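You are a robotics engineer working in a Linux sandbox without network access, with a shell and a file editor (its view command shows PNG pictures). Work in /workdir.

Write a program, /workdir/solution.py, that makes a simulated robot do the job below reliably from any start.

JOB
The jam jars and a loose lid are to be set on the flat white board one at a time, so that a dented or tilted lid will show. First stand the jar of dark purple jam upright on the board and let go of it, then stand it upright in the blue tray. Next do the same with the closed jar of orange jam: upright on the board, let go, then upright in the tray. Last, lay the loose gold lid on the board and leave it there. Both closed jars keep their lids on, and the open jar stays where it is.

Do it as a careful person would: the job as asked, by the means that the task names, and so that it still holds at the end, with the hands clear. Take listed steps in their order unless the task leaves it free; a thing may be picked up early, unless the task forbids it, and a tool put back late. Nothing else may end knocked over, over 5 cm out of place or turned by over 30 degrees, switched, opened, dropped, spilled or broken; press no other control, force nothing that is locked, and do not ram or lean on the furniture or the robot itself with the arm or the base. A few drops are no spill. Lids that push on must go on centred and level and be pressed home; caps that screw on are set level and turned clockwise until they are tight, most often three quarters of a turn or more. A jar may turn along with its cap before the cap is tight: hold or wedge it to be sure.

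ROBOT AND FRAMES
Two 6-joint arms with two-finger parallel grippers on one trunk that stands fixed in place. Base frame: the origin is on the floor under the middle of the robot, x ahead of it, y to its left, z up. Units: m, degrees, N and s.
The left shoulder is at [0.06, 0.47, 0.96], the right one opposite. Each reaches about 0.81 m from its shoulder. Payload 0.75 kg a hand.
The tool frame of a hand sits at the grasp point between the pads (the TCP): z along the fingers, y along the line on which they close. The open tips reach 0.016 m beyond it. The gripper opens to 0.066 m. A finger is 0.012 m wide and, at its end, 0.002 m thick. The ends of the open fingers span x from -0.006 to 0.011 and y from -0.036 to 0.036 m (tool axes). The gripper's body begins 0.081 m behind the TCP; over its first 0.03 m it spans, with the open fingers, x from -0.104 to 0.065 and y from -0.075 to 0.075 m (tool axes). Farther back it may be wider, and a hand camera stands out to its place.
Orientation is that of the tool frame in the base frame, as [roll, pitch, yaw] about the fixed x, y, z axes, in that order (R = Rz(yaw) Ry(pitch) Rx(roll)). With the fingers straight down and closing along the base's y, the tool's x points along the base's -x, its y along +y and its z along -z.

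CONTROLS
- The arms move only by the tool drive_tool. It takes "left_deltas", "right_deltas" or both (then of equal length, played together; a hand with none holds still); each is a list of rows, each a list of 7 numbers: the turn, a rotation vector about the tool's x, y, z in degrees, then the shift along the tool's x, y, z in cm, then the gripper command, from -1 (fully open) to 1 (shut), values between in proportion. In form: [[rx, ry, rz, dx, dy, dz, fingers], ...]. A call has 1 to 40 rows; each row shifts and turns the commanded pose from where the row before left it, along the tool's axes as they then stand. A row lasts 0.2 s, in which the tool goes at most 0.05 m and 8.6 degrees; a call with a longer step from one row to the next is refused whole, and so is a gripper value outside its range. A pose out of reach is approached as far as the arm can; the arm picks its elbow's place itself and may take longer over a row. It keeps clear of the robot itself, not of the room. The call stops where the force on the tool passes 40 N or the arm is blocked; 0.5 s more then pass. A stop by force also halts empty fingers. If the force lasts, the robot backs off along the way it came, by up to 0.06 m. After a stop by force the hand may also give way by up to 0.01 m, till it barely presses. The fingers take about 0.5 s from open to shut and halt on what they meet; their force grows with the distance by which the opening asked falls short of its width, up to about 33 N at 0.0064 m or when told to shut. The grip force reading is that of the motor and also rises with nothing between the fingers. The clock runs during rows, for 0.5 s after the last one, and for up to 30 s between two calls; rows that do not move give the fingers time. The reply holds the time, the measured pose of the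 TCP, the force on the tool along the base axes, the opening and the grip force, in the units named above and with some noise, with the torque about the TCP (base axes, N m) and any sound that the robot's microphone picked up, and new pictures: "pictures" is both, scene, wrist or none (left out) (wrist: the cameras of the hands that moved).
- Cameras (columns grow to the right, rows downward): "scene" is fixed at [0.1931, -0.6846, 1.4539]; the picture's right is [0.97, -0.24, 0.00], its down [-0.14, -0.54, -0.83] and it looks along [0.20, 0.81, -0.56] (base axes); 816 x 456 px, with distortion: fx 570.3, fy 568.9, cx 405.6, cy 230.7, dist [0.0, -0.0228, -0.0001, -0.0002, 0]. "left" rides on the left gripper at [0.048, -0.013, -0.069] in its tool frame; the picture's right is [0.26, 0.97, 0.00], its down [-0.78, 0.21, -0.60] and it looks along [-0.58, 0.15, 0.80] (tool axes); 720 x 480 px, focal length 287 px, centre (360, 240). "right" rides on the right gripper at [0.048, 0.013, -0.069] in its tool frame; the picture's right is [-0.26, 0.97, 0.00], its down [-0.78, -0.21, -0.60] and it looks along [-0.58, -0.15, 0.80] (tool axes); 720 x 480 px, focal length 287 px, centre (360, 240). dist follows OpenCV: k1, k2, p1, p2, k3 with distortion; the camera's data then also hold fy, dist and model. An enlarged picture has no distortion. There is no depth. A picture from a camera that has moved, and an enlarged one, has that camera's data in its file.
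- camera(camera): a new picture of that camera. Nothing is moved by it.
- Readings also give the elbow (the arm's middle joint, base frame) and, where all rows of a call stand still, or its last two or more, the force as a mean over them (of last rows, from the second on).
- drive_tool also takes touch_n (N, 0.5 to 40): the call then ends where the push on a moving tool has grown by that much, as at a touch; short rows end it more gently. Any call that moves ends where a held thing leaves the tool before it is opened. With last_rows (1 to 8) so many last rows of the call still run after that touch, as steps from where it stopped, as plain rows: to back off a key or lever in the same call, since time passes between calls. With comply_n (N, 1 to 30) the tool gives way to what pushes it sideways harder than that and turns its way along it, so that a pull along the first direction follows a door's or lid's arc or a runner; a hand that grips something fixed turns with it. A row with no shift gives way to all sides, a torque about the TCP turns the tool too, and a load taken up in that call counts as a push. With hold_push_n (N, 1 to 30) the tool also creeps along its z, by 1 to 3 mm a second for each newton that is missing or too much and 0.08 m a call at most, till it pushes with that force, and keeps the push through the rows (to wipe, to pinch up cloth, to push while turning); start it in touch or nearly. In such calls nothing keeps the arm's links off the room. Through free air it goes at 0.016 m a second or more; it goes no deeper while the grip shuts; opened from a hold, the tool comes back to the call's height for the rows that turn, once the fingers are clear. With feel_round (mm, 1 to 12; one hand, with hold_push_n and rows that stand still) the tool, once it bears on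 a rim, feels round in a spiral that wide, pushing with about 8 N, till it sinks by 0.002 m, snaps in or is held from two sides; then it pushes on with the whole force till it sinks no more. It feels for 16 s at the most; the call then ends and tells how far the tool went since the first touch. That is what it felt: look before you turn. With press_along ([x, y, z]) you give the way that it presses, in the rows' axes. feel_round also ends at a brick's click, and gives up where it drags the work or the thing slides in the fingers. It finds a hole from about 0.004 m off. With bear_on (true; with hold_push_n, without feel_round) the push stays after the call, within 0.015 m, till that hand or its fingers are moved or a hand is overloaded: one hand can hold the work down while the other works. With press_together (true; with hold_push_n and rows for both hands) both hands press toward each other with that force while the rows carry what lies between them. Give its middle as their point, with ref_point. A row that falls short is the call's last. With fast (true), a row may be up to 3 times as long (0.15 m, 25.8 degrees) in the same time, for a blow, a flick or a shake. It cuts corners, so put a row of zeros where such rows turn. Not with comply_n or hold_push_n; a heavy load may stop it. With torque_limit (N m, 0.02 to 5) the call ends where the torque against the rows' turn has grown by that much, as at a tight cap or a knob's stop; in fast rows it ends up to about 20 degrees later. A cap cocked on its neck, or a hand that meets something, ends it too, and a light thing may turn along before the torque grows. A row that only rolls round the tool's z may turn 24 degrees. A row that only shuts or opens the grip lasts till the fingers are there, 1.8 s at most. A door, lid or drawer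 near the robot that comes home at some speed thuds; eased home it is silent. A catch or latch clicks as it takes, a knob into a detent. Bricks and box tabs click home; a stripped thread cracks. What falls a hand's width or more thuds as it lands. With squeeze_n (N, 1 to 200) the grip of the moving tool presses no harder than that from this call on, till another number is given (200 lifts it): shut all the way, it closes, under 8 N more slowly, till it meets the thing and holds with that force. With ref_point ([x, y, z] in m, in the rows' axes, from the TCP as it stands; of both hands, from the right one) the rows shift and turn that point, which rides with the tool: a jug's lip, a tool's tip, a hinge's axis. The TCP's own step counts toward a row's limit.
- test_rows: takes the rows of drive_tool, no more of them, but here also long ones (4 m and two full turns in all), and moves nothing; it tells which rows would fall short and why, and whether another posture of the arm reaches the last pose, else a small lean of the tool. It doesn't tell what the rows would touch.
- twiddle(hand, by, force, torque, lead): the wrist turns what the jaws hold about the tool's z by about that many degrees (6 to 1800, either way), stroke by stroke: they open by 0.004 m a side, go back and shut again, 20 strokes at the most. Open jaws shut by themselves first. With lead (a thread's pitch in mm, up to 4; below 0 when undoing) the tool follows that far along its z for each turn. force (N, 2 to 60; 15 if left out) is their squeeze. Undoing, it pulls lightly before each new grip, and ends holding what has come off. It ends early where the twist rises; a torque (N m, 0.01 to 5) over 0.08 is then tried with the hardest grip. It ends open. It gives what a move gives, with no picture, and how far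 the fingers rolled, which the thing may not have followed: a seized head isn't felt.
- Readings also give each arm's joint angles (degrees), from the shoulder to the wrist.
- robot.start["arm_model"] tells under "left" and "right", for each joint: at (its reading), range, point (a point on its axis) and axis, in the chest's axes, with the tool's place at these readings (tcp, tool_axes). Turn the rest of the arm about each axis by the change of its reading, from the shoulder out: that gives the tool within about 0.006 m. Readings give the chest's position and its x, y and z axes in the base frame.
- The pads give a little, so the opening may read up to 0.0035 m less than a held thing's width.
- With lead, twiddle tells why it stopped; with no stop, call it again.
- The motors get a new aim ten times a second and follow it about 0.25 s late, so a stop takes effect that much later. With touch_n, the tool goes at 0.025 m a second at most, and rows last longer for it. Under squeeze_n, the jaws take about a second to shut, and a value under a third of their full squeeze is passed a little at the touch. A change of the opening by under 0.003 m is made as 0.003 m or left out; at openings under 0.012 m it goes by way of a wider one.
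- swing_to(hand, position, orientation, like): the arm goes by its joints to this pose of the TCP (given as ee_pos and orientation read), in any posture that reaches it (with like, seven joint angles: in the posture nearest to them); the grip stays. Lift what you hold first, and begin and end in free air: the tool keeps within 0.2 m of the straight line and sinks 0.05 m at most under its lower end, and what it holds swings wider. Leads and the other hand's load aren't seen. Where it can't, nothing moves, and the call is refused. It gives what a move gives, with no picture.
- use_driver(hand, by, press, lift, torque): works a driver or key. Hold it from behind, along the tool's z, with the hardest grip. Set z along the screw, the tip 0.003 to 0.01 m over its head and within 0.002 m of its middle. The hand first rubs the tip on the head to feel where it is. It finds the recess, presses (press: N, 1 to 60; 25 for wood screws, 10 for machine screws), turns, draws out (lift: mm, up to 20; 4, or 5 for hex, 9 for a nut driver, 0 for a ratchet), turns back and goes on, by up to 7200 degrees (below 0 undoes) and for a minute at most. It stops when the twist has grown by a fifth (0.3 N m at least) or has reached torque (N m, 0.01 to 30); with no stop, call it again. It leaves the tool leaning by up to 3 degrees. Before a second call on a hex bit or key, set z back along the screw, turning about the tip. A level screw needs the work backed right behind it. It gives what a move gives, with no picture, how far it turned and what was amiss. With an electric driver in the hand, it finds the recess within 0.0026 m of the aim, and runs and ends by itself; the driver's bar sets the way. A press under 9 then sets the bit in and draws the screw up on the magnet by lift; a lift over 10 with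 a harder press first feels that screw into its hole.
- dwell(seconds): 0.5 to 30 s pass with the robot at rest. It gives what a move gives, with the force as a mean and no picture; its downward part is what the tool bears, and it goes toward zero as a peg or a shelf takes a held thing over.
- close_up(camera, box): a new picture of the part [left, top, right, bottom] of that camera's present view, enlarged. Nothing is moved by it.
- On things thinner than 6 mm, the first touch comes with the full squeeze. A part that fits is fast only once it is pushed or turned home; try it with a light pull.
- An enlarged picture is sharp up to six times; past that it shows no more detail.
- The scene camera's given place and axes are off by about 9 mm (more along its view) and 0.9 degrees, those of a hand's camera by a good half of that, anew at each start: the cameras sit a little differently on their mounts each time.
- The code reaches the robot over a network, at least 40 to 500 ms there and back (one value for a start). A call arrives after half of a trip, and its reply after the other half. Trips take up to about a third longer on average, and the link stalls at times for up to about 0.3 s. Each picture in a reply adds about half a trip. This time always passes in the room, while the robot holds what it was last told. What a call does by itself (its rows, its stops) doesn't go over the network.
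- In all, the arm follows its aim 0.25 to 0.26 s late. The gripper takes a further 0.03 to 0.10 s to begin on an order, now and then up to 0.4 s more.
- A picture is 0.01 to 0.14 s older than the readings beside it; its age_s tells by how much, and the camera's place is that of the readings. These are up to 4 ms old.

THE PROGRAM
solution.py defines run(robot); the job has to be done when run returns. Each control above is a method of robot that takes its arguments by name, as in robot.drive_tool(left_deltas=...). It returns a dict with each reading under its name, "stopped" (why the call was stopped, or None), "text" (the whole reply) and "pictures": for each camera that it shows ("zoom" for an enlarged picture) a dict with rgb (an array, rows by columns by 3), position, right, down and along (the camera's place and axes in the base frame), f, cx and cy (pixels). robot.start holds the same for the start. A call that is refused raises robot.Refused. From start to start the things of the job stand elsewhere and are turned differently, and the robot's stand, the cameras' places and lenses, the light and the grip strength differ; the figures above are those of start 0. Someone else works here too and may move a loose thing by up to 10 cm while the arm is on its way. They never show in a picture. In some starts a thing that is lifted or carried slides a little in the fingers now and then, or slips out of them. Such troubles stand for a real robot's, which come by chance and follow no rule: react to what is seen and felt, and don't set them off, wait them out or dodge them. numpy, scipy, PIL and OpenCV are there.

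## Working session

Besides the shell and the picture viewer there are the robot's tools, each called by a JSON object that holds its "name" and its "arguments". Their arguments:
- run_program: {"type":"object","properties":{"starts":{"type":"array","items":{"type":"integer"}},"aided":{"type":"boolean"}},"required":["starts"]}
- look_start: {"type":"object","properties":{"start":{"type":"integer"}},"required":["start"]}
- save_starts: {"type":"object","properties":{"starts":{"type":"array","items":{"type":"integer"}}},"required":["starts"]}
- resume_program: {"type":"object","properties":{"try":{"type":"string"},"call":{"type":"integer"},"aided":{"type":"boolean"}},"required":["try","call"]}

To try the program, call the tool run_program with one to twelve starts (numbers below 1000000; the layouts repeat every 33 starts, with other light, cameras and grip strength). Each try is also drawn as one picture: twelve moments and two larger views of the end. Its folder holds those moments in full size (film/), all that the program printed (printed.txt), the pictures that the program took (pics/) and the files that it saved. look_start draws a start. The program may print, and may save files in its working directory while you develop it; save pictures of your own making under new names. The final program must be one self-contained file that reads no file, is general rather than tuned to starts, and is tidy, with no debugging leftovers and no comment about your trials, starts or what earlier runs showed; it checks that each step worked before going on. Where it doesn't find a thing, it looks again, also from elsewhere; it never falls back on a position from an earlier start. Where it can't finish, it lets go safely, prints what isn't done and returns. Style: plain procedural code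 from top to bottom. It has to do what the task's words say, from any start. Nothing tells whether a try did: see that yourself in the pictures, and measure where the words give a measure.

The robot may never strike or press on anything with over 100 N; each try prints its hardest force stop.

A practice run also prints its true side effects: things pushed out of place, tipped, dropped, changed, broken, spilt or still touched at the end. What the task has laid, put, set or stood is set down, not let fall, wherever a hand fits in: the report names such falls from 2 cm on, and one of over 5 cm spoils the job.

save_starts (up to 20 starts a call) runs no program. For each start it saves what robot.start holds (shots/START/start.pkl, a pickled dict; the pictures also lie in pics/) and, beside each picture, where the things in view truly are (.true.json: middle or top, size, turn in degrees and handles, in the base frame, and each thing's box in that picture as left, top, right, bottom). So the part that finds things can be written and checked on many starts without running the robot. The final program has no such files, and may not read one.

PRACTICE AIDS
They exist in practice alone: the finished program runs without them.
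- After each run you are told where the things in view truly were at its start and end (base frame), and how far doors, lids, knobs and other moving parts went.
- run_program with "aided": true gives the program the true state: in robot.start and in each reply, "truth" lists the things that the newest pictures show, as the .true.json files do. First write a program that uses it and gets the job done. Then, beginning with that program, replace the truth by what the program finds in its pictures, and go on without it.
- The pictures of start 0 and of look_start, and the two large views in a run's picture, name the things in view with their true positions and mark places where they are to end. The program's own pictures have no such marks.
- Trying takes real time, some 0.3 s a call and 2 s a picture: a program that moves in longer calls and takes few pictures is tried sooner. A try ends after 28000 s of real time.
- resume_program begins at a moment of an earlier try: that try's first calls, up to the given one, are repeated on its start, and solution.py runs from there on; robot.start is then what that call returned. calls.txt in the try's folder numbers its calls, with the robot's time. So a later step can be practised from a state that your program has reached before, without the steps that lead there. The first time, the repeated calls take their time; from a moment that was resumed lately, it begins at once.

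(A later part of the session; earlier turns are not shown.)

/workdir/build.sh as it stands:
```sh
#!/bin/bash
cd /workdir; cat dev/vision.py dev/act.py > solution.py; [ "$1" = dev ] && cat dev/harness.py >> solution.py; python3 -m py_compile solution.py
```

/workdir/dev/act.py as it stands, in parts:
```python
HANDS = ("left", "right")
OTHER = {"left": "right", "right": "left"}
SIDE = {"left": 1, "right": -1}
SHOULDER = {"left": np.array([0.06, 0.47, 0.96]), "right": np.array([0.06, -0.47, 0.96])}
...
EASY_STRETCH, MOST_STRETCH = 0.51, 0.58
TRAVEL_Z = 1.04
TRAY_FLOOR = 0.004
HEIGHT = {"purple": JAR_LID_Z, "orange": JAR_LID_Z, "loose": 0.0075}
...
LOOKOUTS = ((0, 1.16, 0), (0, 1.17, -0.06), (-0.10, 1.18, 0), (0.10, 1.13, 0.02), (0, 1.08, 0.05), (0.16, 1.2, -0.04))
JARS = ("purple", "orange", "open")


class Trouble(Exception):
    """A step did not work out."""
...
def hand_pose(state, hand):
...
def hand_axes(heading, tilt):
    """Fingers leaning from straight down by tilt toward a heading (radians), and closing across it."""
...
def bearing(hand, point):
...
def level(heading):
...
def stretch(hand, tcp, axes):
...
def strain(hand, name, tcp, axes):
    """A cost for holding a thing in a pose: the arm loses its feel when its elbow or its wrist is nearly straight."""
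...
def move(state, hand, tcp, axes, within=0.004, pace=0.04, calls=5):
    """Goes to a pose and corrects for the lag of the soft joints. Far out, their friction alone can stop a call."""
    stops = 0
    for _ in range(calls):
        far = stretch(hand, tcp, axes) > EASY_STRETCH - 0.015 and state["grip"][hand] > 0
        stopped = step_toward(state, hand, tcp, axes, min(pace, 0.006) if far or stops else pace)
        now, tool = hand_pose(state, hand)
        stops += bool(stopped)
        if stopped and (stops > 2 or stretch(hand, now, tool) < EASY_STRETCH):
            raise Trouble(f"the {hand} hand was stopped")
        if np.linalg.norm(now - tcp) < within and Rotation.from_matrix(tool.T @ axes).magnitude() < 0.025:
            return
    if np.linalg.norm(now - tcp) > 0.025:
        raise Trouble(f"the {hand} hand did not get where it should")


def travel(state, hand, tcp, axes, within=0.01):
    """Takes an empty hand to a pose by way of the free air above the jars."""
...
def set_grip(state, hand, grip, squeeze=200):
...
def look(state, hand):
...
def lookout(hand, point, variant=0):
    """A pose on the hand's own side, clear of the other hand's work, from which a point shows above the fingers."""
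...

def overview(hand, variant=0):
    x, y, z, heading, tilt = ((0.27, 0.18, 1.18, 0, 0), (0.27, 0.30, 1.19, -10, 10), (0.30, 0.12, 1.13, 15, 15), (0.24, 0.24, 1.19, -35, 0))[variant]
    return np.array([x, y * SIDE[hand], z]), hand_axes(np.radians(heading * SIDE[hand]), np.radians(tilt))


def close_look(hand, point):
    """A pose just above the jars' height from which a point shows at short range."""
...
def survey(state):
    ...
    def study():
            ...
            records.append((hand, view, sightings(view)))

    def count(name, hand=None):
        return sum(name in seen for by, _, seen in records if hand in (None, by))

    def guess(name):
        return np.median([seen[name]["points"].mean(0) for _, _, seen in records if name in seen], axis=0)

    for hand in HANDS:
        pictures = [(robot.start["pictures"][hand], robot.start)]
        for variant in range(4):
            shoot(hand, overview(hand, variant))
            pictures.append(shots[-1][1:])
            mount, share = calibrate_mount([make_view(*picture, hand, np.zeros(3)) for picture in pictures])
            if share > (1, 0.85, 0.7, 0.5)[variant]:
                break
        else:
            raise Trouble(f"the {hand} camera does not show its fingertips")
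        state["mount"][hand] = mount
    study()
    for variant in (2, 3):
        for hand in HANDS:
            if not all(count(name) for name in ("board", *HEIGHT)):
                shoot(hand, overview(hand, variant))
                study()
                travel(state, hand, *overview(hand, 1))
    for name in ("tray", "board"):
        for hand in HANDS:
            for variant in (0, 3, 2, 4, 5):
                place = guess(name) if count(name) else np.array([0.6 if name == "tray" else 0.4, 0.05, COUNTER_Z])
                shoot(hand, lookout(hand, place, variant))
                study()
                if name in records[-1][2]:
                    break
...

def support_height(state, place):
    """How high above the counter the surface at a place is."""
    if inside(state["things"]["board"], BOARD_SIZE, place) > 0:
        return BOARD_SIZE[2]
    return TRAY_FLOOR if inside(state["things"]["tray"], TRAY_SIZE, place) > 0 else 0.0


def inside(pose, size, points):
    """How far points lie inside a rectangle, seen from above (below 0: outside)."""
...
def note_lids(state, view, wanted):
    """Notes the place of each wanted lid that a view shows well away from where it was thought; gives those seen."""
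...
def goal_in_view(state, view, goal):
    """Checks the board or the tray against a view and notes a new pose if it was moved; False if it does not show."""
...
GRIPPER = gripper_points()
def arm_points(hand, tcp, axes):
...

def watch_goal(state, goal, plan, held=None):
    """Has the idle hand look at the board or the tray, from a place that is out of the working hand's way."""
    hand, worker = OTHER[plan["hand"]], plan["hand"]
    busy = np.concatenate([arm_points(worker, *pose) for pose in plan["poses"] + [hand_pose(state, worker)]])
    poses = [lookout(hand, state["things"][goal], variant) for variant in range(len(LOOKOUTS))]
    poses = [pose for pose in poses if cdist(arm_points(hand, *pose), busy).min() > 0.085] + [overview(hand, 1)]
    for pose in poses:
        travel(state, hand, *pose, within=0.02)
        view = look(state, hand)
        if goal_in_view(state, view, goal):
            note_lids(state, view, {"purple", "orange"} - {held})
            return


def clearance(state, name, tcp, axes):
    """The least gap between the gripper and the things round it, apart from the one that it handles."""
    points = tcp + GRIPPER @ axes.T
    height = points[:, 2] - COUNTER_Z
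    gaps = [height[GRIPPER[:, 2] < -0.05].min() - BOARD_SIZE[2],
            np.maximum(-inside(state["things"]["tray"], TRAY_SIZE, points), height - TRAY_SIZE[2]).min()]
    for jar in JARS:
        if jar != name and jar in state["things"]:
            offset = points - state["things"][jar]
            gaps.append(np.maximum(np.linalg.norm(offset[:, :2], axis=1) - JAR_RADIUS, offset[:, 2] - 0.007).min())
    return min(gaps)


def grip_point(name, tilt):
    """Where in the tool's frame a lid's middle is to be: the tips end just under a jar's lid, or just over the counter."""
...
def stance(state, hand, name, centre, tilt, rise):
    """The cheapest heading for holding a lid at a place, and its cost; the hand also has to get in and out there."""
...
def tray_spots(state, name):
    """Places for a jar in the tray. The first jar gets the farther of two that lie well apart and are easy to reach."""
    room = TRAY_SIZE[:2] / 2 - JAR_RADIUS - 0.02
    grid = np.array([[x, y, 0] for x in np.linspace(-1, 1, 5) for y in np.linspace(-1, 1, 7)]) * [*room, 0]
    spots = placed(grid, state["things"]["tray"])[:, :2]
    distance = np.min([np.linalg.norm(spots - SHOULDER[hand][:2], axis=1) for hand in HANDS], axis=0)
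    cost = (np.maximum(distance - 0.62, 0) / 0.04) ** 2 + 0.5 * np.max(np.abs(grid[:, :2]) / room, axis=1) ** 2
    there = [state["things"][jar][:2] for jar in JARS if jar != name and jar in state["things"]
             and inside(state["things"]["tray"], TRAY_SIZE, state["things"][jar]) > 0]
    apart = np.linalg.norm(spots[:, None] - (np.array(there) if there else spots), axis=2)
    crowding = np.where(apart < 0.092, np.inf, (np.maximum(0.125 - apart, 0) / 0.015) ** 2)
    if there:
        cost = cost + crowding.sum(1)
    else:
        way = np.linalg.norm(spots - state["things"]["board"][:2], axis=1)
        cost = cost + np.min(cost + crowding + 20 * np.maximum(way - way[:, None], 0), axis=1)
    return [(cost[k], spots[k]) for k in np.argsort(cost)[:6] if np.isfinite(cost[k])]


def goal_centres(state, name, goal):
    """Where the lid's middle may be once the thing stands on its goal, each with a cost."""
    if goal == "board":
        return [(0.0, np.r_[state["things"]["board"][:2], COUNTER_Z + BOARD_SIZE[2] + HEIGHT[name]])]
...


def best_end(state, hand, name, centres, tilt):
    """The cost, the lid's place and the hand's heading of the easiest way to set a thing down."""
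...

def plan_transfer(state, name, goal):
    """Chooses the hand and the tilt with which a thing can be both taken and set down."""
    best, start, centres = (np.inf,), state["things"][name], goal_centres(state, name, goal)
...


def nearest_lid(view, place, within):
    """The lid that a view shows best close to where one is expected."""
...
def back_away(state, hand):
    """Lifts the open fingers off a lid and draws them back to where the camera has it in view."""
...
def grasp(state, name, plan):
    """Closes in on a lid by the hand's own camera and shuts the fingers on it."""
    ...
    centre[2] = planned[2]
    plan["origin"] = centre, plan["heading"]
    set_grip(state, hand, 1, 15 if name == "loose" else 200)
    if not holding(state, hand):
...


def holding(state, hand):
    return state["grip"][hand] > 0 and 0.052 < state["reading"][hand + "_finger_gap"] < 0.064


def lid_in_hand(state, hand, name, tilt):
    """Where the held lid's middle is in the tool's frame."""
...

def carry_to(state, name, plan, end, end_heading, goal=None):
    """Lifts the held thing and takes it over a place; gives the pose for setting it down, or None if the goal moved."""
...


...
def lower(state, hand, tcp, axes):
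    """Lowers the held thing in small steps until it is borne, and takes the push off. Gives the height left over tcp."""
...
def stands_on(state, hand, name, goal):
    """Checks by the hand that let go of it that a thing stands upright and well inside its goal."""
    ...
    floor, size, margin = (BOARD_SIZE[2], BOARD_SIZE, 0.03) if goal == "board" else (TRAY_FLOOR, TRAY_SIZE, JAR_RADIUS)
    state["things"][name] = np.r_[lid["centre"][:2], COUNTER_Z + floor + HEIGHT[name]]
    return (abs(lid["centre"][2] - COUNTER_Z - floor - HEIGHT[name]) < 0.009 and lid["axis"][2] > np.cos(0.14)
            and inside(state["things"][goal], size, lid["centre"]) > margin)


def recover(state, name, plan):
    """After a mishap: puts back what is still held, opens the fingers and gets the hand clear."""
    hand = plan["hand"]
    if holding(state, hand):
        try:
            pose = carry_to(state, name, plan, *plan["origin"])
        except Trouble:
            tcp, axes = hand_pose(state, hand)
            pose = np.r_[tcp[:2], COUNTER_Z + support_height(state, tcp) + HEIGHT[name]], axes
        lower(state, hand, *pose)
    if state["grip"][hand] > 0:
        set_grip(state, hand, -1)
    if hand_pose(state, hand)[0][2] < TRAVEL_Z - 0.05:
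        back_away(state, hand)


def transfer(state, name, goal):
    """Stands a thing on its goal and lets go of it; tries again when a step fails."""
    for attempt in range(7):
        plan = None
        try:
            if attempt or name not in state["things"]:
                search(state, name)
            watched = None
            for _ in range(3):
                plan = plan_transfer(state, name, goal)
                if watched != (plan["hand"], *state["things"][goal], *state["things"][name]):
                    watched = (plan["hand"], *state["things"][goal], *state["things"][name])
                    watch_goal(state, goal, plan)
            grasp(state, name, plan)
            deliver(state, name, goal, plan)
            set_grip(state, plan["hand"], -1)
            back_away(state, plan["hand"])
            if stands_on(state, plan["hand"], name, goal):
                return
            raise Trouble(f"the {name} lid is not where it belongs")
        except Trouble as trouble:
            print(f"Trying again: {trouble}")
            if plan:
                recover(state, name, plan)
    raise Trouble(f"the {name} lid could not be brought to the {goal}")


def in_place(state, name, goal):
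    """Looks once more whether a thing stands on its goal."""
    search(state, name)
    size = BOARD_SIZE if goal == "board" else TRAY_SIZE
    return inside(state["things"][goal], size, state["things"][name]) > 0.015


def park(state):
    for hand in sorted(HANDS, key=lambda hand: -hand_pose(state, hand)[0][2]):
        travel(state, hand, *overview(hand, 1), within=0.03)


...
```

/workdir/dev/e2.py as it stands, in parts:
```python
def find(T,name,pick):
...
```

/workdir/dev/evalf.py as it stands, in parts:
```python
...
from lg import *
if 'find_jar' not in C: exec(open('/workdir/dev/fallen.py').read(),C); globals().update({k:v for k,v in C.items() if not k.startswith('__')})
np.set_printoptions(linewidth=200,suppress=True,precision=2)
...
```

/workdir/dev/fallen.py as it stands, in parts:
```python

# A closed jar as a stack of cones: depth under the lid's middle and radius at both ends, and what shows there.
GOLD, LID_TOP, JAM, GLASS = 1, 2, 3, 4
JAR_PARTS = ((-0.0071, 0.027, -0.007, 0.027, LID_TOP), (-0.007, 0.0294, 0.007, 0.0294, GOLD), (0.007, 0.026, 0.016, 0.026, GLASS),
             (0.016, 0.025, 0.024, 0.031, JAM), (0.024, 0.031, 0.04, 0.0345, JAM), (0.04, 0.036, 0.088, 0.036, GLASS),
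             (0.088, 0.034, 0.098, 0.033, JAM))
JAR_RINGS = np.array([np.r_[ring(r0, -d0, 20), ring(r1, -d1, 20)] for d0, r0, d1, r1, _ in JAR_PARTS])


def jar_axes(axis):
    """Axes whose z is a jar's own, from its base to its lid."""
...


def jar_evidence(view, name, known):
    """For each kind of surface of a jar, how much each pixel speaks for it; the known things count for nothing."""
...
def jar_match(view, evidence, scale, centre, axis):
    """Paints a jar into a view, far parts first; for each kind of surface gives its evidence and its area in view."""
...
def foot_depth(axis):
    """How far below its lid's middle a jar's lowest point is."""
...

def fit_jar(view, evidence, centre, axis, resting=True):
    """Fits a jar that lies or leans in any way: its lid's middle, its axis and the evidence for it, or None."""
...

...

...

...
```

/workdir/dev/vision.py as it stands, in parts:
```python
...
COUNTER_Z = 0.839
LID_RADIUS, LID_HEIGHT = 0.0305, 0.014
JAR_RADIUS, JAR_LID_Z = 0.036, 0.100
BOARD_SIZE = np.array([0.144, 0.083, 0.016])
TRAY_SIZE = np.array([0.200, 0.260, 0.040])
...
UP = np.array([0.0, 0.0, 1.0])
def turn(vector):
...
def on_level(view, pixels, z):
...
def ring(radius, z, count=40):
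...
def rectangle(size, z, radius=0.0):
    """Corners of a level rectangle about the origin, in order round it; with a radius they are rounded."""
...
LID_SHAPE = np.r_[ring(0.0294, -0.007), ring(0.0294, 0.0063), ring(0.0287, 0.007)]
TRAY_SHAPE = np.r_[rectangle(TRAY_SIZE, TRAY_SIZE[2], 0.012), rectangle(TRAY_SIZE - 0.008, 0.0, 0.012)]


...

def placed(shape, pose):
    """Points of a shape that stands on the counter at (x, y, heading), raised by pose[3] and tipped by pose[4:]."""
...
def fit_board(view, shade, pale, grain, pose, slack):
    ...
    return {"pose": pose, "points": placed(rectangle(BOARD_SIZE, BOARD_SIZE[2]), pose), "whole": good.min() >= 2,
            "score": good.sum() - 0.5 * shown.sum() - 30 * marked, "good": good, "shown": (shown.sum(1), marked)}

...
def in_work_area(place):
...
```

View /workdir/m.png

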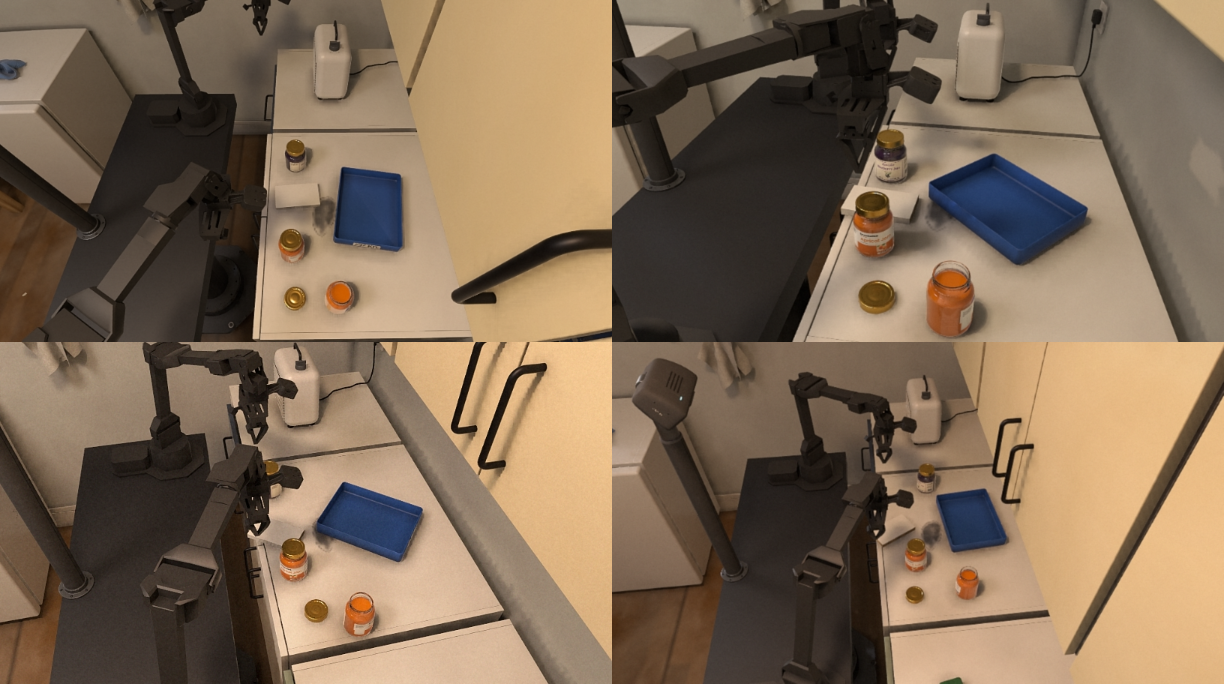

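```bash
cd /workdir; python3 - <<'E'
v=open('dev/vision.py').read()
f=open('dev/fallen.py').read()
# --- vision: jar model
consts='''
# A closed jar as a stack of cones: depth under the lid's middle and radius at both ends, and what shows there.
GOLD, LID_TOP, JAM, GLASS = 1, 2, 3, 4
JAR_PARTS = ((-0.0071, 0.027, -0.007, 0.027, LID_TOP), (-0.007, 0.0294, 0.007, 0.0294, GOLD), (0.007, 0.026, 0.016, 0.026, GLASS),
             (0.016, 0.025, 0.024, 0.031, JAM), (0.024, 0.031, 0.04, 0.0345, JAM), (0.04, 0.036, 0.088, 0.036, GLASS),
             (0.088, 0.034, 0.098, 0.033, JAM))
JAR_RINGS = np.array([np.r_[ring(r0, -d0, 20), ring(r1, -d1, 20)] for d0, r0, d1, r1, _ in JAR_PARTS])
'''
a='rectangle(TRAY_SIZE - 0.008, 0.0, 0.012)]\n'
v=v.replace(a,a+consts)
body=f[f.index('def jar_axes'):f.index('def fit_jar')]+'''def fit_jar(view, evidence, centre, axis):
    """Fits a jar that stands, leans or lies: its lid's middle and its axis, or None if the view does not bear it out."""
    sight = centre - view["position"]
    width = 2 * LID_RADIUS * view["f"] / np.linalg.norm(sight)
    scale = min(1.0, 90 / width)
    evidence = cv2.resize(evidence, None, fx=scale, fy=scale)
    steps = jar_axes(sight / np.linalg.norm(sight)) * [0.004, 0.004, 0.05 * np.linalg.norm(sight)]

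    def pose(x):
        return centre + steps @ x[:3], turn(jar_axes(axis)[:, :2] @ x[3:] * 0.2) @ axis

    def misfit(x):
        place, direction = pose(x)
        hovering = max(abs(place[2] - foot_depth(direction) - COUNTER_Z - 0.006) - 0.008, 0)
        return (hovering / 0.08) ** 2 - jar_match(view, evidence, scale, place, direction)[0].sum() / width ** 2

    x = np.zeros(5)
    for size in (1.0, -0.5):
        x = minimize(misfit, x, method="Nelder-Mead", options={"initial_simplex": x + size * np.eye(6, 5), "maxfev": 180}).x
    centre, axis = pose(x)
    width = 2 * LID_RADIUS * view["f"] / np.linalg.norm(centre - view["position"])
    sums, areas = np.array(jar_match(view, evidence, scale, centre, axis)) / width ** 2
    if areas[GOLD] + areas[LID_TOP] < 0.17 or sums[GOLD] < 0.22 * areas[GOLD] or sums[LID_TOP] < 0 or sums[JAM] < -0.01:
        return None
    return {"centre": centre, "axis": axis, "score": sums.sum(), "jam": sums[JAM] + max(sums[GLASS], 0)}


def find_jar(view, evidence):
    """Looks for a jar in any resting pose, starting from each patch of gold."""
    gold = cv2.morphologyEx(np.uint8(evidence[..., GOLD] > 0.1), cv2.MORPH_OPEN, np.ones((3, 3)))
    _, _, boxes, middles = cv2.connectedComponentsWithStats(gold)
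    axes = [turn(UP * heading) @ turn([0, lean, 0]) @ UP
            for lean in np.radians([15, 40, 65, 90, 110]) for heading in np.radians(np.arange(0, 360, 20))]
    patches = [k for k in 1 + np.argsort(-boxes[1:, cv2.CC_STAT_AREA]) if boxes[k, cv2.CC_STAT_AREA] > 60
               and in_work_area(on_level(view, middles[k], COUNTER_Z + 0.06))]
    half, jars = cv2.resize(evidence, None, fx=0.5, fy=0.5), []
    for k in patches[:6]:
        guesses = [(on_level(view, middles[k] + 0.5, COUNTER_Z + foot_depth(axis)), axis) for axis in axes]
        scores = [jar_match(view, half, 0.5, *guess)[0].sum() for guess in guesses]
        jars += [fit_jar(view, evidence, *guesses[j]) for j in np.argsort(scores)[-2:]]
    return max((jar for jar in jars if jar and jar["jam"] > 0.06), key=lambda jar: jar["score"], default=None)


'''
v=v.replace('def placed(shape, pose):',body+'def placed(shape, pose):')
v=v.replace(''' - 30 * marked, "good": good, "shown": (shown.sum(1), marked)}''',''' - 30 * marked}''')
open('dev/vision.py','w').write(v)

s=open('dev/act.py').read()
def rep(a,b,n=1):
    global s
    assert s.count(a)>=1,a
    if n: assert s.count(a)==n,(a,s.count(a))
    s=s.replace(a,b)
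def repfn(name,new):
    global s
    i=s.index(f'def {name}('); j=s.find('\n\n\n',i); j=len(s.rstrip('\n')) if j<0 else j
    s=s[:i]+new.strip('\n')+s[j:]
rep('JARS = ("purple", "orange", "open")\n','''OVERVIEWS = ((0.27, 0.30, 1.19, -10, 10), (0.19, 0.10, 1.19, -45, 8), (0.27, 0.18, 1.18, 0, 0), (0.19, 0.16, 1.19, -45, -8), (0.30, 0.12, 1.13, 15, 15))
JARS = ("purple", "orange", "open")
UPRIGHT = np.cos(np.radians(12))
PIVOT = np.array([0.003, 0.0, 0.006])
FALLEN_STAGES = (0.1, 0.048, 0.018, 0.0)
''')
repfn('overview','''
def overview(hand, variant=0):
    """A pose high above the counter. The first one is where an idle hand rests."""
    x, y, z, heading, tilt = OVERVIEWS[variant]
    return np.array([x, y * SIDE[hand], z]), hand_axes(np.radians(heading * SIDE[hand]), np.radians(tilt))
''')
rep('''        stops += bool(stopped)
        if stopped and (stops > 2 or stretch(hand, now, tool) < EASY_STRETCH):''','''        stops += bool(stopped)
        if state["grip"][hand] > 0 and not holding(state, hand):
            raise Trouble(f"the {hand} hand lost what it held")
        if stopped and (stops > 2 or stretch(hand, now, tool) < EASY_STRETCH - 0.025):''')
rep('''    for hand in HANDS:
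        pictures = [(robot.start["pictures"][hand], robot.start)]
        for variant in range(4):''','''    park(state)
    for hand in HANDS:
        pictures = [(robot.start["pictures"][hand], robot.start)]
        for variant in range(len(OVERVIEWS)):''')
rep('(1, 0.85, 0.7, 0.5)[variant]','(1, 1, 0.8, 0.65, 0.5)[variant]')
rep('''        state["mount"][hand] = mount
    study()
    for variant in (2, 3):''','''        state["mount"][hand] = mount
        travel(state, hand, *overview(hand), within=0.03)
    study()
    for variant in (3, 4):''')
rep('travel(state, hand, *overview(hand, 1))','travel(state, hand, *overview(hand), within=0.03)',2)
repfn('support_height','''
def support_height(state, places):
    """How high above the counter the surface at places is."""
    on_board, in_tray = inside(state["things"]["board"], BOARD_SIZE, places) > 0, inside(state["things"]["tray"], TRAY_SIZE, places) > 0
    return np.maximum(on_board * BOARD_SIZE[2], in_tray * TRAY_FLOOR)
''')
repfn('search','''
def evidence_for(state, view, name):
    others = [other for other in (*JARS, "loose") if other != name and other in state["things"]]
    shapes = [state["things"][other] + (LID_SHAPE * 1.1 if other == "loose" else np.vstack(JAR_RINGS)) for other in others]
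    return jar_evidence(view, name, shapes)


def spot_in(state, view, name):
    """If a view shows a thing, notes where its lid is and gives its axis."""
    standing = name in note_lids(state, view, (name, "purple", "orange"))
    if name != "loose":
        evidence = evidence_for(state, view, name)
        jar = fit_jar(view, evidence, state["things"][name], UP) if standing else find_jar(view, evidence)
        if jar and jar["axis"][2] < (UPRIGHT if standing else 0.9):
            state["things"][name] = jar["centre"]
            return jar["axis"]
    return UP if standing else None


def search(state, name):
    """Looks for a thing from where the hands are, then toward where it was last seen, then all over the counter."""
    last = state["things"].get(name)
    hands = sorted(HANDS, key=lambda hand: 0 if last is None else np.linalg.norm(last - SHOULDER[hand]))
    looks = [(hand, None) for hand in sorted(HANDS, key=lambda hand: hand_pose(state, hand)[0][2])]
    if last is not None:
        looks += [(hand, lookout(hand, last)) for hand in hands]
    looks += [(hand, overview(hand, variant)) for variant in (1, 2, 0, 3, 4) for hand in hands]
    if last is not None:
        looks += [(hand, close_look(hand, last)) for hand in hands] + [(hand, lookout(hand, last, 5)) for hand in hands]
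    for hand, pose in looks:
        if pose:
            travel(state, OTHER[hand], *overview(OTHER[hand]), within=0.03)
            travel(state, hand, *pose, within=0.02)
        axis = spot_in(state, look(state, hand), name)
        if axis is not None:
            return axis
    raise Trouble(f"the {name} lid was not found")
''')
repfn('watch_goal','''
def watch_goal(state, plan, held=None):
    """Has the idle hand look at the board or the tray, from a place that is out of the working hand's way."""
    hand, worker, goal = OTHER[plan["hand"]], plan["hand"], plan["goal"]
    busy = np.concatenate([arm_points(worker, *pose) for pose in plan["poses"] + [hand_pose(state, worker)]])
    poses = [lookout(hand, state["things"][goal], variant) for variant in range(len(LOOKOUTS))] + [overview(hand, 3)] if goal else []
    for pose in [pose for pose in poses if cdist(arm_points(hand, *pose), busy).min() > 0.085] + [overview(hand)]:
        travel(state, hand, *pose, within=0.02)
        view = look(state, hand)
        if goal and goal_in_view(state, view, goal):
            note_lids(state, view, {"purple", "orange"} - {held})
            return
''')
rep('''    height = points[:, 2] - COUNTER_Z
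    gaps = [height[GRIPPER[:, 2] < -0.05].min() - BOARD_SIZE[2],
            np.maximum(-inside(state["things"]["tray"], TRAY_SIZE, points), height - TRAY_SIZE[2]).min()]
''','''    height, in_tray, finger = points[:, 2] - COUNTER_Z, inside(state["things"]["tray"], TRAY_SIZE, points), GRIPPER[:, 2] > -0.05
    gaps = [height[~finger].min() - BOARD_SIZE[2],
            np.maximum(np.where(finger, np.abs(in_tray - 0.002) - 0.002, -in_tray), height - TRAY_SIZE[2]).min()]
''')
rep('room = TRAY_SIZE[:2] / 2 - JAR_RADIUS - 0.02','room = TRAY_SIZE[:2] / 2 - JAR_RADIUS - 0.017')
repfn('goal_centres','''
def free_spots(state, name, near):
    """Places round a point where a thing can stand for a while: flat, clear of the rest, and not toward the counter's edge."""
    things = state["things"]
    spots = near[:2] + np.mgrid[-0.18:0.181:0.015, -0.18:0.181:0.015].reshape(2, -1).T
    on_board, in_tray = inside(things["board"], BOARD_SIZE, spots), inside(things["tray"], TRAY_SIZE, spots)
    gaps = [np.abs(in_tray) - JAR_RADIUS - 0.006, np.where(on_board > JAR_RADIUS, 0.015, -on_board - JAR_RADIUS)]
    gaps += [np.linalg.norm(spots - things[other][:2], axis=1) - 2 * JAR_RADIUS - 0.012 * (other != "loose")
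             for other in (*JARS, "loose") if other != name and other in things]
    gap = np.min(gaps, axis=0)
    cost = np.linalg.norm(spots - near[:2], axis=1) / 0.03 + (np.maximum(0.025 - gap, 0) / 0.012) ** 2
    cost[(gap < 0.008) | (spots[:, 0] < min(things["board"][0], things[name][0])) | (np.abs(spots[:, 1]) > 0.4)] = np.inf
    chosen = []
    for k in np.argsort(cost):
        if np.isfinite(cost[k]) and all(np.linalg.norm(spots[k] - spot) > 0.05 for _, spot in chosen):
            chosen.append((cost[k], spots[k]))
    return chosen[:12]


def goal_centres(state, name, goal, near):
    """Where the lid's middle may be once the thing stands on its goal, or with no goal near a point; each with a cost."""
    if goal == "board":
        spots = [(0.0, state["things"]["board"][:2])]
    else:
        spots = tray_spots(state, name) if goal else free_spots(state, name, near)
    return [(cost, np.r_[spot, COUNTER_Z + support_height(state, spot) + HEIGHT[name]]) for cost, spot in spots]
''')
repfn('plan_transfer','''
def distance_out(hand, place):
    return np.linalg.norm(place[:2] - SHOULDER[hand][:2])


def plan_transfer(state, name, start, goal, near=None, hands=HANDS):
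    """Chooses the hand and the tilt with which a thing can be both taken and set down; None if there are none."""
    best, centres = (np.inf,), goal_centres(state, name, goal, near)
    for hand in hands:
        for tilt in np.radians(np.arange(20, 67, 4)):
            cost, heading = stance(state, hand, name, start, tilt, 0.04)
            cost += ((np.degrees(tilt) - 30) / 14) ** 2 + 4 * state["setbacks"][hand]
            if cost < best[0]:
                end_cost, end, end_heading = best_end(state, hand, name, centres, tilt)
                if np.isfinite(end_cost) and name != "loose" and distance_out(hand, end) < distance_out(hand, start):
                    cost += (max(stretch(hand, start, hand_axes(heading, tilt)) - 0.47, 0) / 0.02) ** 2
                if cost + end_cost < best[0]:
                    best = (cost + end_cost, hand, tilt, [(start, heading), (end, end_heading)])
    if not np.isfinite(best[0]):
        return None
    _, hand, tilt, ends = best
    poses = [(np.r_[place[:2], z] - back * level(heading), hand_axes(heading, tilt))
             for place, heading in ends for z, back in ((place[2], 0), (TRAVEL_Z, 0), (TRAVEL_Z, 0.07))]
    return {"hand": hand, "tilt": tilt, "heading": ends[0][1], "poses": poses, "goal": goal, "near": near}


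def plan_watched(state, name, goal):
    """Plans the way to the goal, or else to a place nearer to it, and checks with the idle hand that nothing has moved."""
    things, watched = state["things"], None
    for _ in range(3):
        plan = plan_transfer(state, name, things[name], goal)
        plan = plan or plan_transfer(state, name, things[name], None, (things[name][:2] + things[goal][:2]) / 2)
        if plan is None:
            raise Trouble(f"no hand can take the {name} lid to the {goal}")
        if watched != (plan["hand"], *things[goal], *things[name]):
            watched = (plan["hand"], *things[goal], *things[name])
            watch_goal(state, plan)
    return plan


def fallen_clearance(state, name, axis, tcp, axes):
    """The least gap between the gripper and everything round it, the body of a fallen jar included."""
    points = tcp + GRIPPER @ axes.T
    local = (points - state["things"][name]) @ jar_axes(axis)
    body = np.maximum(np.linalg.norm(local[:, :2], axis=1) - JAR_RADIUS, np.abs(local[:, 2] + 0.062) - 0.04)
    ground = points[:, 2] - COUNTER_Z - support_height(state, points)
    return min(clearance(state, name, tcp, axes) + 0.005, body.min(), ground.min())


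def fallen_grips(axis):
    """Hand axes that close across the lid of a fallen jar, on a line that is not steep; each with a cost."""
    for around in np.radians(np.arange(0, 360, 10)):
        across = jar_axes(axis) @ level(around)
        for angle in np.radians(np.arange(-120, 121, 10)):
            fingers = turn(across * angle) @ -axis
            if abs(across[2]) < 0.72 and fingers[2] < -0.25:
                yield (across[2] / 0.4) ** 2 + (max(abs(angle) - 1.5, 0) / 0.35) ** 2, np.c_[np.cross(across, fingers), across, fingers]


def plan_righting(state, name, axis):
    """Chooses how to take a fallen jar by its lid, where to let it swing upright, and how to stand it down."""
    centre = state["things"][name]
    hang = centre - 0.05 * axis
    by_rim = abs(inside(state["things"]["tray"], TRAY_SIZE, hang)) < 0.09
    hang[2] = COUNTER_Z + (TRAY_SIZE[2] if by_rim else BOARD_SIZE[2]) + 0.112
    options = []
    for hand in HANDS:
        plan = plan_transfer(state, name, hang, None, hang, [hand])
        for cost, axes in fallen_grips(axis) if plan else ():
            roll = axes[:, 1] @ level(bearing(hand, centre) + np.pi / 2)
            cost += 1 - roll + 4 * state["setbacks"][hand] + max(strain(hand, name, place - axes @ PIVOT, axes) for place in (centre, hang))
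            if roll > -0.4 and np.isfinite(cost):
                poses = [(centre - axes @ (PIVOT + UP * back), axes) for back in FALLEN_STAGES] + [(hang - axes @ PIVOT, axes)]
                gap = min(fallen_clearance(state, name, axis, *pose) for pose in poses[:-1])
                if gap > 0.001:
                    options.append((cost + (max(0.016 - gap, 0) / 0.005) ** 2, dict(plan, axes=axes, poses=plan["poses"] + poses)))
    if not options:
        raise Trouble(f"no hand can reach the lid of the fallen {name} jar")
    plan = min(options, key=lambda option: option[0])[1]
    watch_goal(state, plan)
    return plan
''')
rep('''    plan["origin"] = centre, plan["heading"]
''','')
rep('''def holding(state, hand):''','''def grasp_fallen(state, name, axis, plan):
    """Closes in on the lid of a fallen jar along the fingers, and shuts them across it."""
    hand, axes, centre = plan["hand"], plan["axes"], state["things"][name]
    for number, back in enumerate(FALLEN_STAGES):
        within = np.array([[0.012, 0.012, 0.015], [0.004, 0.002, 0.006], [0.003, 0.002, 0.005], [0.003, 0.003, 0.003]])[number]
        for _ in range(5):
            if number == 0:
                travel(state, hand, centre - axes @ (PIVOT + UP * back), axes)
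            else:
                move(state, hand, centre - axes @ (PIVOT + UP * back), axes, within=0.002, pace=0.012, calls=2)
            view = look(state, hand)
            evidence = evidence_for(state, view, name)
            jar = fit_jar(view, evidence, centre, axis) or (find_jar(view, evidence) if number < 2 else {"centre": centre})
            if jar is None or np.linalg.norm(jar["centre"] - state["things"][name]) > 0.045 or jar.get("axis", axis) @ axis < 0.85:
                raise Trouble(f"the fallen {name} jar is not where it was")
            centre = jar["centre"]
            if number < 2 and jar["jam"] > 0.06:
                axis = jar["axis"]
                axes = turn(np.cross(axis, axes[:, 1]) * (axis @ axes[:, 1])) @ axes
            error = np.abs(axes.T @ (centre - view["tcp"]) - PIVOT - UP * back)
            if np.all(error < within) and abs(view["tool"][:, 1] @ axes[:, 2]) + abs(view["tool"][:, 1] @ axes[:, 0]) < 0.08:
                break
        else:
            if np.any(error > 2 * within):
                raise Trouble(f"the {hand} hand did not line up with the fallen {name} jar")
    plan["near"] = plan["near"] + (centre - state["things"][name]) * [1, 1, 0]
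    state["things"][name], plan["axes"] = centre, axes
    set_grip(state, hand, 1)
    if not holding(state, hand):
        raise Trouble(f"the fingers missed the fallen {name} jar")


def swing_upright(state, name, plan):
    """Lifts a fallen jar's lid over its middle, turns the hand level and eases the grip till the jar hangs straight."""
    hand, hang = plan["hand"], plan["near"]
    for place, axes in ((state["things"][name] + 0.025 * UP, plan["axes"]), (hang, plan["axes"]), (hang, hand_axes(plan["heading"], plan["tilt"]))):
        haul(state, hand, place - axes @ PIVOT, axes)
    state["things"][name] = hang
    for squeeze in (9, 6.5, 4.5):
        set_grip(state, hand, 1, squeeze)
        view = look(state, hand)
        lid = nearest_lid(view, view["tcp"] + view["tool"] @ PIVOT, 0.025)
        if lid and lid["axis"][2] > np.cos(0.12):
            break
    set_grip(state, hand, 1)


def holding(state, hand):''')
repfn('route','''
def lifted(state, name, plan, end, height):
    """Where a thing is lifted to. A far arm lifts best by its elbow alone, which also takes the thing outward."""
    hand, start = plan["hand"], state["things"][name]
    place = np.r_[start[:2], COUNTER_Z + height + HEIGHT[name]]
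    way = np.clip(distance_out(hand, end) - distance_out(hand, start) + 0.008, 0, 0.55 * max(place[2] - start[2], 0))
    drifted = place + way * level(bearing(hand, start))
    free = abs(inside(state["things"]["tray"], TRAY_SIZE, drifted)) > JAR_RADIUS + 0.003
    return drifted if free and stretch(hand, start, hand_axes(plan["heading"], plan["tilt"])) > 0.46 else place


def route(state, name, plan, end, end_heading):
    """Stops (place, heading) for carrying a thing low, clear of the other things."""
    things, hand, tilt, start = state["things"], plan["hand"], plan["tilt"], state["things"][name]
    across = np.cross(UP, end - start) / (np.linalg.norm((end - start)[:2]) + 1e-6)
    swerves = plan["heading"] - bearing(hand, start), end_heading - bearing(hand, end)
    shares, best = np.linspace(0, 1, 25)[:, None], (np.inf, None, None)
    for bulge in (0, 0.03, -0.03, 0.06, -0.06, 0.1, -0.1, 0.14, -0.14):
        track = start + shares * (end - start) + bulge * np.sin(np.pi * shares) * across
        if track[:, 0].min() < min(start[0], end[0]) - 0.01:
            continue
        over = [size[2] for goal, size in (("board", BOARD_SIZE), ("tray", TRAY_SIZE))
                if inside(things[goal], size, track).max() > -JAR_RADIUS - 0.015]
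        for height in (max(over, default=0) + 0.014, 0.07, 0.135):
            first = lifted(state, name, plan, end, height)
            places = np.c_[(track + (1 - shares) * (first - start))[:, :2], np.full(len(track), first[2])]
            headings = [bearing(hand, place) + swerve for place, swerve in zip(places, np.interp(shares[:, 0], (0, 1), swerves))]
            poses = [(place - hand_axes(heading, tilt) @ grip_point(name, tilt), hand_axes(heading, tilt))
                     for place, heading in zip(places[::2], headings[::2])]
            gaps = [np.linalg.norm(places[2:, :2] - things[jar][:2], axis=1).min() - 2 * JAR_RADIUS
                    for jar in JARS if jar != name and jar in things and height < 0.13]
            gap = min(gaps + [clearance(state, name, *pose) for pose in poses])
            cost = 40 * height + 10 * abs(bulge) + (max(0.03 - gap, 0) / 0.012) ** 2
            cost += min(max(strain(hand, name, *pose) for pose in poses), 40) / 4
            if gap > 0.004 and cost < best[0] and max(stretch(hand, *pose) for pose in poses) < MOST_STRETCH + 0.012:
                best = (cost, places, headings)
    if best[1] is None:
        raise Trouble(f"there is no free way for the {name} lid")
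    count = int(np.linalg.norm(np.diff(best[1], axis=0), axis=1).sum() / 0.04) + 1
    return [(best[1][k], best[2][k]) for k in np.linspace(0, 24, count + 1).round().astype(int)]


def haul(state, hand, tcp, axes):
    """Takes a held thing to about a pose, but not too low."""
    for _ in range(5):
        move(state, hand, tcp, axes, within=0.011, pace=0.015, calls=6)
        if hand_pose(state, hand)[0][2] > tcp[2] - 0.005:
            return
''')
repfn('carry_to','''
def carry_to(state, name, plan, end, end_heading):
    """Lifts the held thing and takes it over a place; gives the pose for setting it down, or None if the goal moved."""
    hand, tilt, goal, things = plan["hand"], plan["tilt"], plan["goal"], state["things"]
    held, goal_pose = lid_in_hand(state, hand, name, tilt), things.get(goal)
    for place, heading in route(state, name, plan, end, end_heading):
        axes = hand_axes(heading, tilt)
        haul(state, hand, place - axes @ held, axes)
        things[name], plan["heading"] = place, heading
        before, held = held, lid_in_hand(state, hand, name, tilt)
        if (axes @ (before - held))[2] > 0.003:
            haul(state, hand, place - axes @ held, axes)
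        if goal and goal_in_view(state, look(state, OTHER[hand]), goal) and things[goal] is not goal_pose:
            return None
    return end - axes @ held, axes
''')
repfn('deliver','''
def deliver(state, name, plan):
    """Carries the held thing to its goal, which the other hand watches, and lowers it until it stands there."""
    hand, goal = plan["hand"], plan["goal"]
    for _ in range(5 if goal else 1):
        cost, end, end_heading = best_end(state, hand, name, goal_centres(state, name, goal, plan["near"]), plan["tilt"])
        if not np.isfinite(cost):
            raise Trouble(f"there is no place for the {name} lid with this grip")
        pose = carry_to(state, name, plan, end, end_heading)
        if pose:
            left_over = lower(state, hand, *pose)
            state["things"][name] = end + left_over * UP
            if not holding(state, hand):
                raise Trouble(f"the {name} lid slipped out of the fingers")
            if abs(left_over) < 0.009 or not goal:
                return
            watch_goal(state, plan, name)
    raise Trouble(f"the {name} lid does not come to rest on the {goal}")
''')
rep('''    state["things"][name] = np.r_[lid["centre"][:2], COUNTER_Z + floor + HEIGHT[name]]
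''','''    state["things"][name] = np.r_[lid["centre"][:2], COUNTER_Z + support_height(state, lid["centre"]) + HEIGHT[name]]
''')
repfn('recover','''
def recover(state, name, plan):
    """After a mishap: sets down what is still held on the nearest free spot. Tells whether it did."""
    hand = plan["hand"]
    if not holding(state, hand):
        return False
    try:
        deliver(state, name, dict(plan, goal=None, near=hand_pose(state, hand)[0]))
    except Trouble:
        if holding(state, hand):
            tcp, axes = hand_pose(state, hand)
            lower(state, hand, np.r_[tcp[:2], COUNTER_Z + support_height(state, tcp) + HEIGHT[name]], axes)
    return holding(state, hand)


def let_go(state, hand):
    if state["grip"][hand] > 0:
        set_grip(state, hand, -1)
    if hand_pose(state, hand)[0][2] < TRAVEL_Z - 0.05:
        back_away(state, hand)
''')
repfn('transfer','''
def transfer(state, name, goal):
    """Stands a thing on its goal and lets go of it. A jar that has fallen is first stood up; a failed step is tried again."""
    state["setbacks"] = dict.fromkeys(HANDS, 0)
    for attempt in range(9):
        plan, set_down = None, True
        try:
            axis = search(state, name) if attempt or name not in state["things"] else UP
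            if axis[2] < UPRIGHT:
                plan = plan_righting(state, name, axis)
                grasp_fallen(state, name, axis, plan)
                swing_upright(state, name, plan)
            else:
                plan = plan_watched(state, name, goal)
                grasp(state, name, plan)
            deliver(state, name, plan)
        except Trouble as trouble:
            print(f"Trying again: {trouble}")
            if plan is None:
                continue
            state["setbacks"][plan["hand"]] += 1
            set_down = recover(state, name, plan)
        let_go(state, plan["hand"])
        if set_down and stands_on(state, plan["hand"], name, goal):
            return
    raise Trouble(f"the {name} lid could not be brought to the {goal}")
''')
repfn('in_place','''
def in_place(state, name, goal):
    """Looks once more whether a thing stands on its goal."""
    upright = search(state, name)[2] > 0.8
    return upright and inside(state["things"][goal], BOARD_SIZE if goal == "board" else TRAY_SIZE, state["things"][name]) > 0.015
''')
rep('travel(state, hand, *overview(hand, 1), within=0.03)','travel(state, hand, *overview(hand), within=0.03)')
open('dev/act.py','w').write(s)
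E
grep -n "overview(" dev/act.py; ./build.sh; rm dev/fallen.py
```

```text
191:def overview(hand, variant=0):
291:            shoot(hand, overview(hand, variant))
299:        travel(state, hand, *overview(hand), within=0.03)
304:                shoot(hand, overview(hand, variant))
306:                travel(state, hand, *overview(hand), within=0.03)
321:        travel(state, hand, *overview(hand), within=0.03)
387:    looks += [(hand, overview(hand, variant)) for variant in (1, 2, 0, 3, 4) for hand in hands]
392:            travel(state, OTHER[hand], *overview(OTHER[hand]), within=0.03)
445:    poses = [lookout(hand, state["things"][goal], variant) for variant in range(len(LOOKOUTS))] + [overview(hand, 3)] if goal else []
446:    for pose in [pose for pose in poses if cdist(arm_points(hand, *pose), busy).min() > 0.085] + [overview(hand)]:
911:        travel(state, hand, *overview(hand), within=0.03)
```

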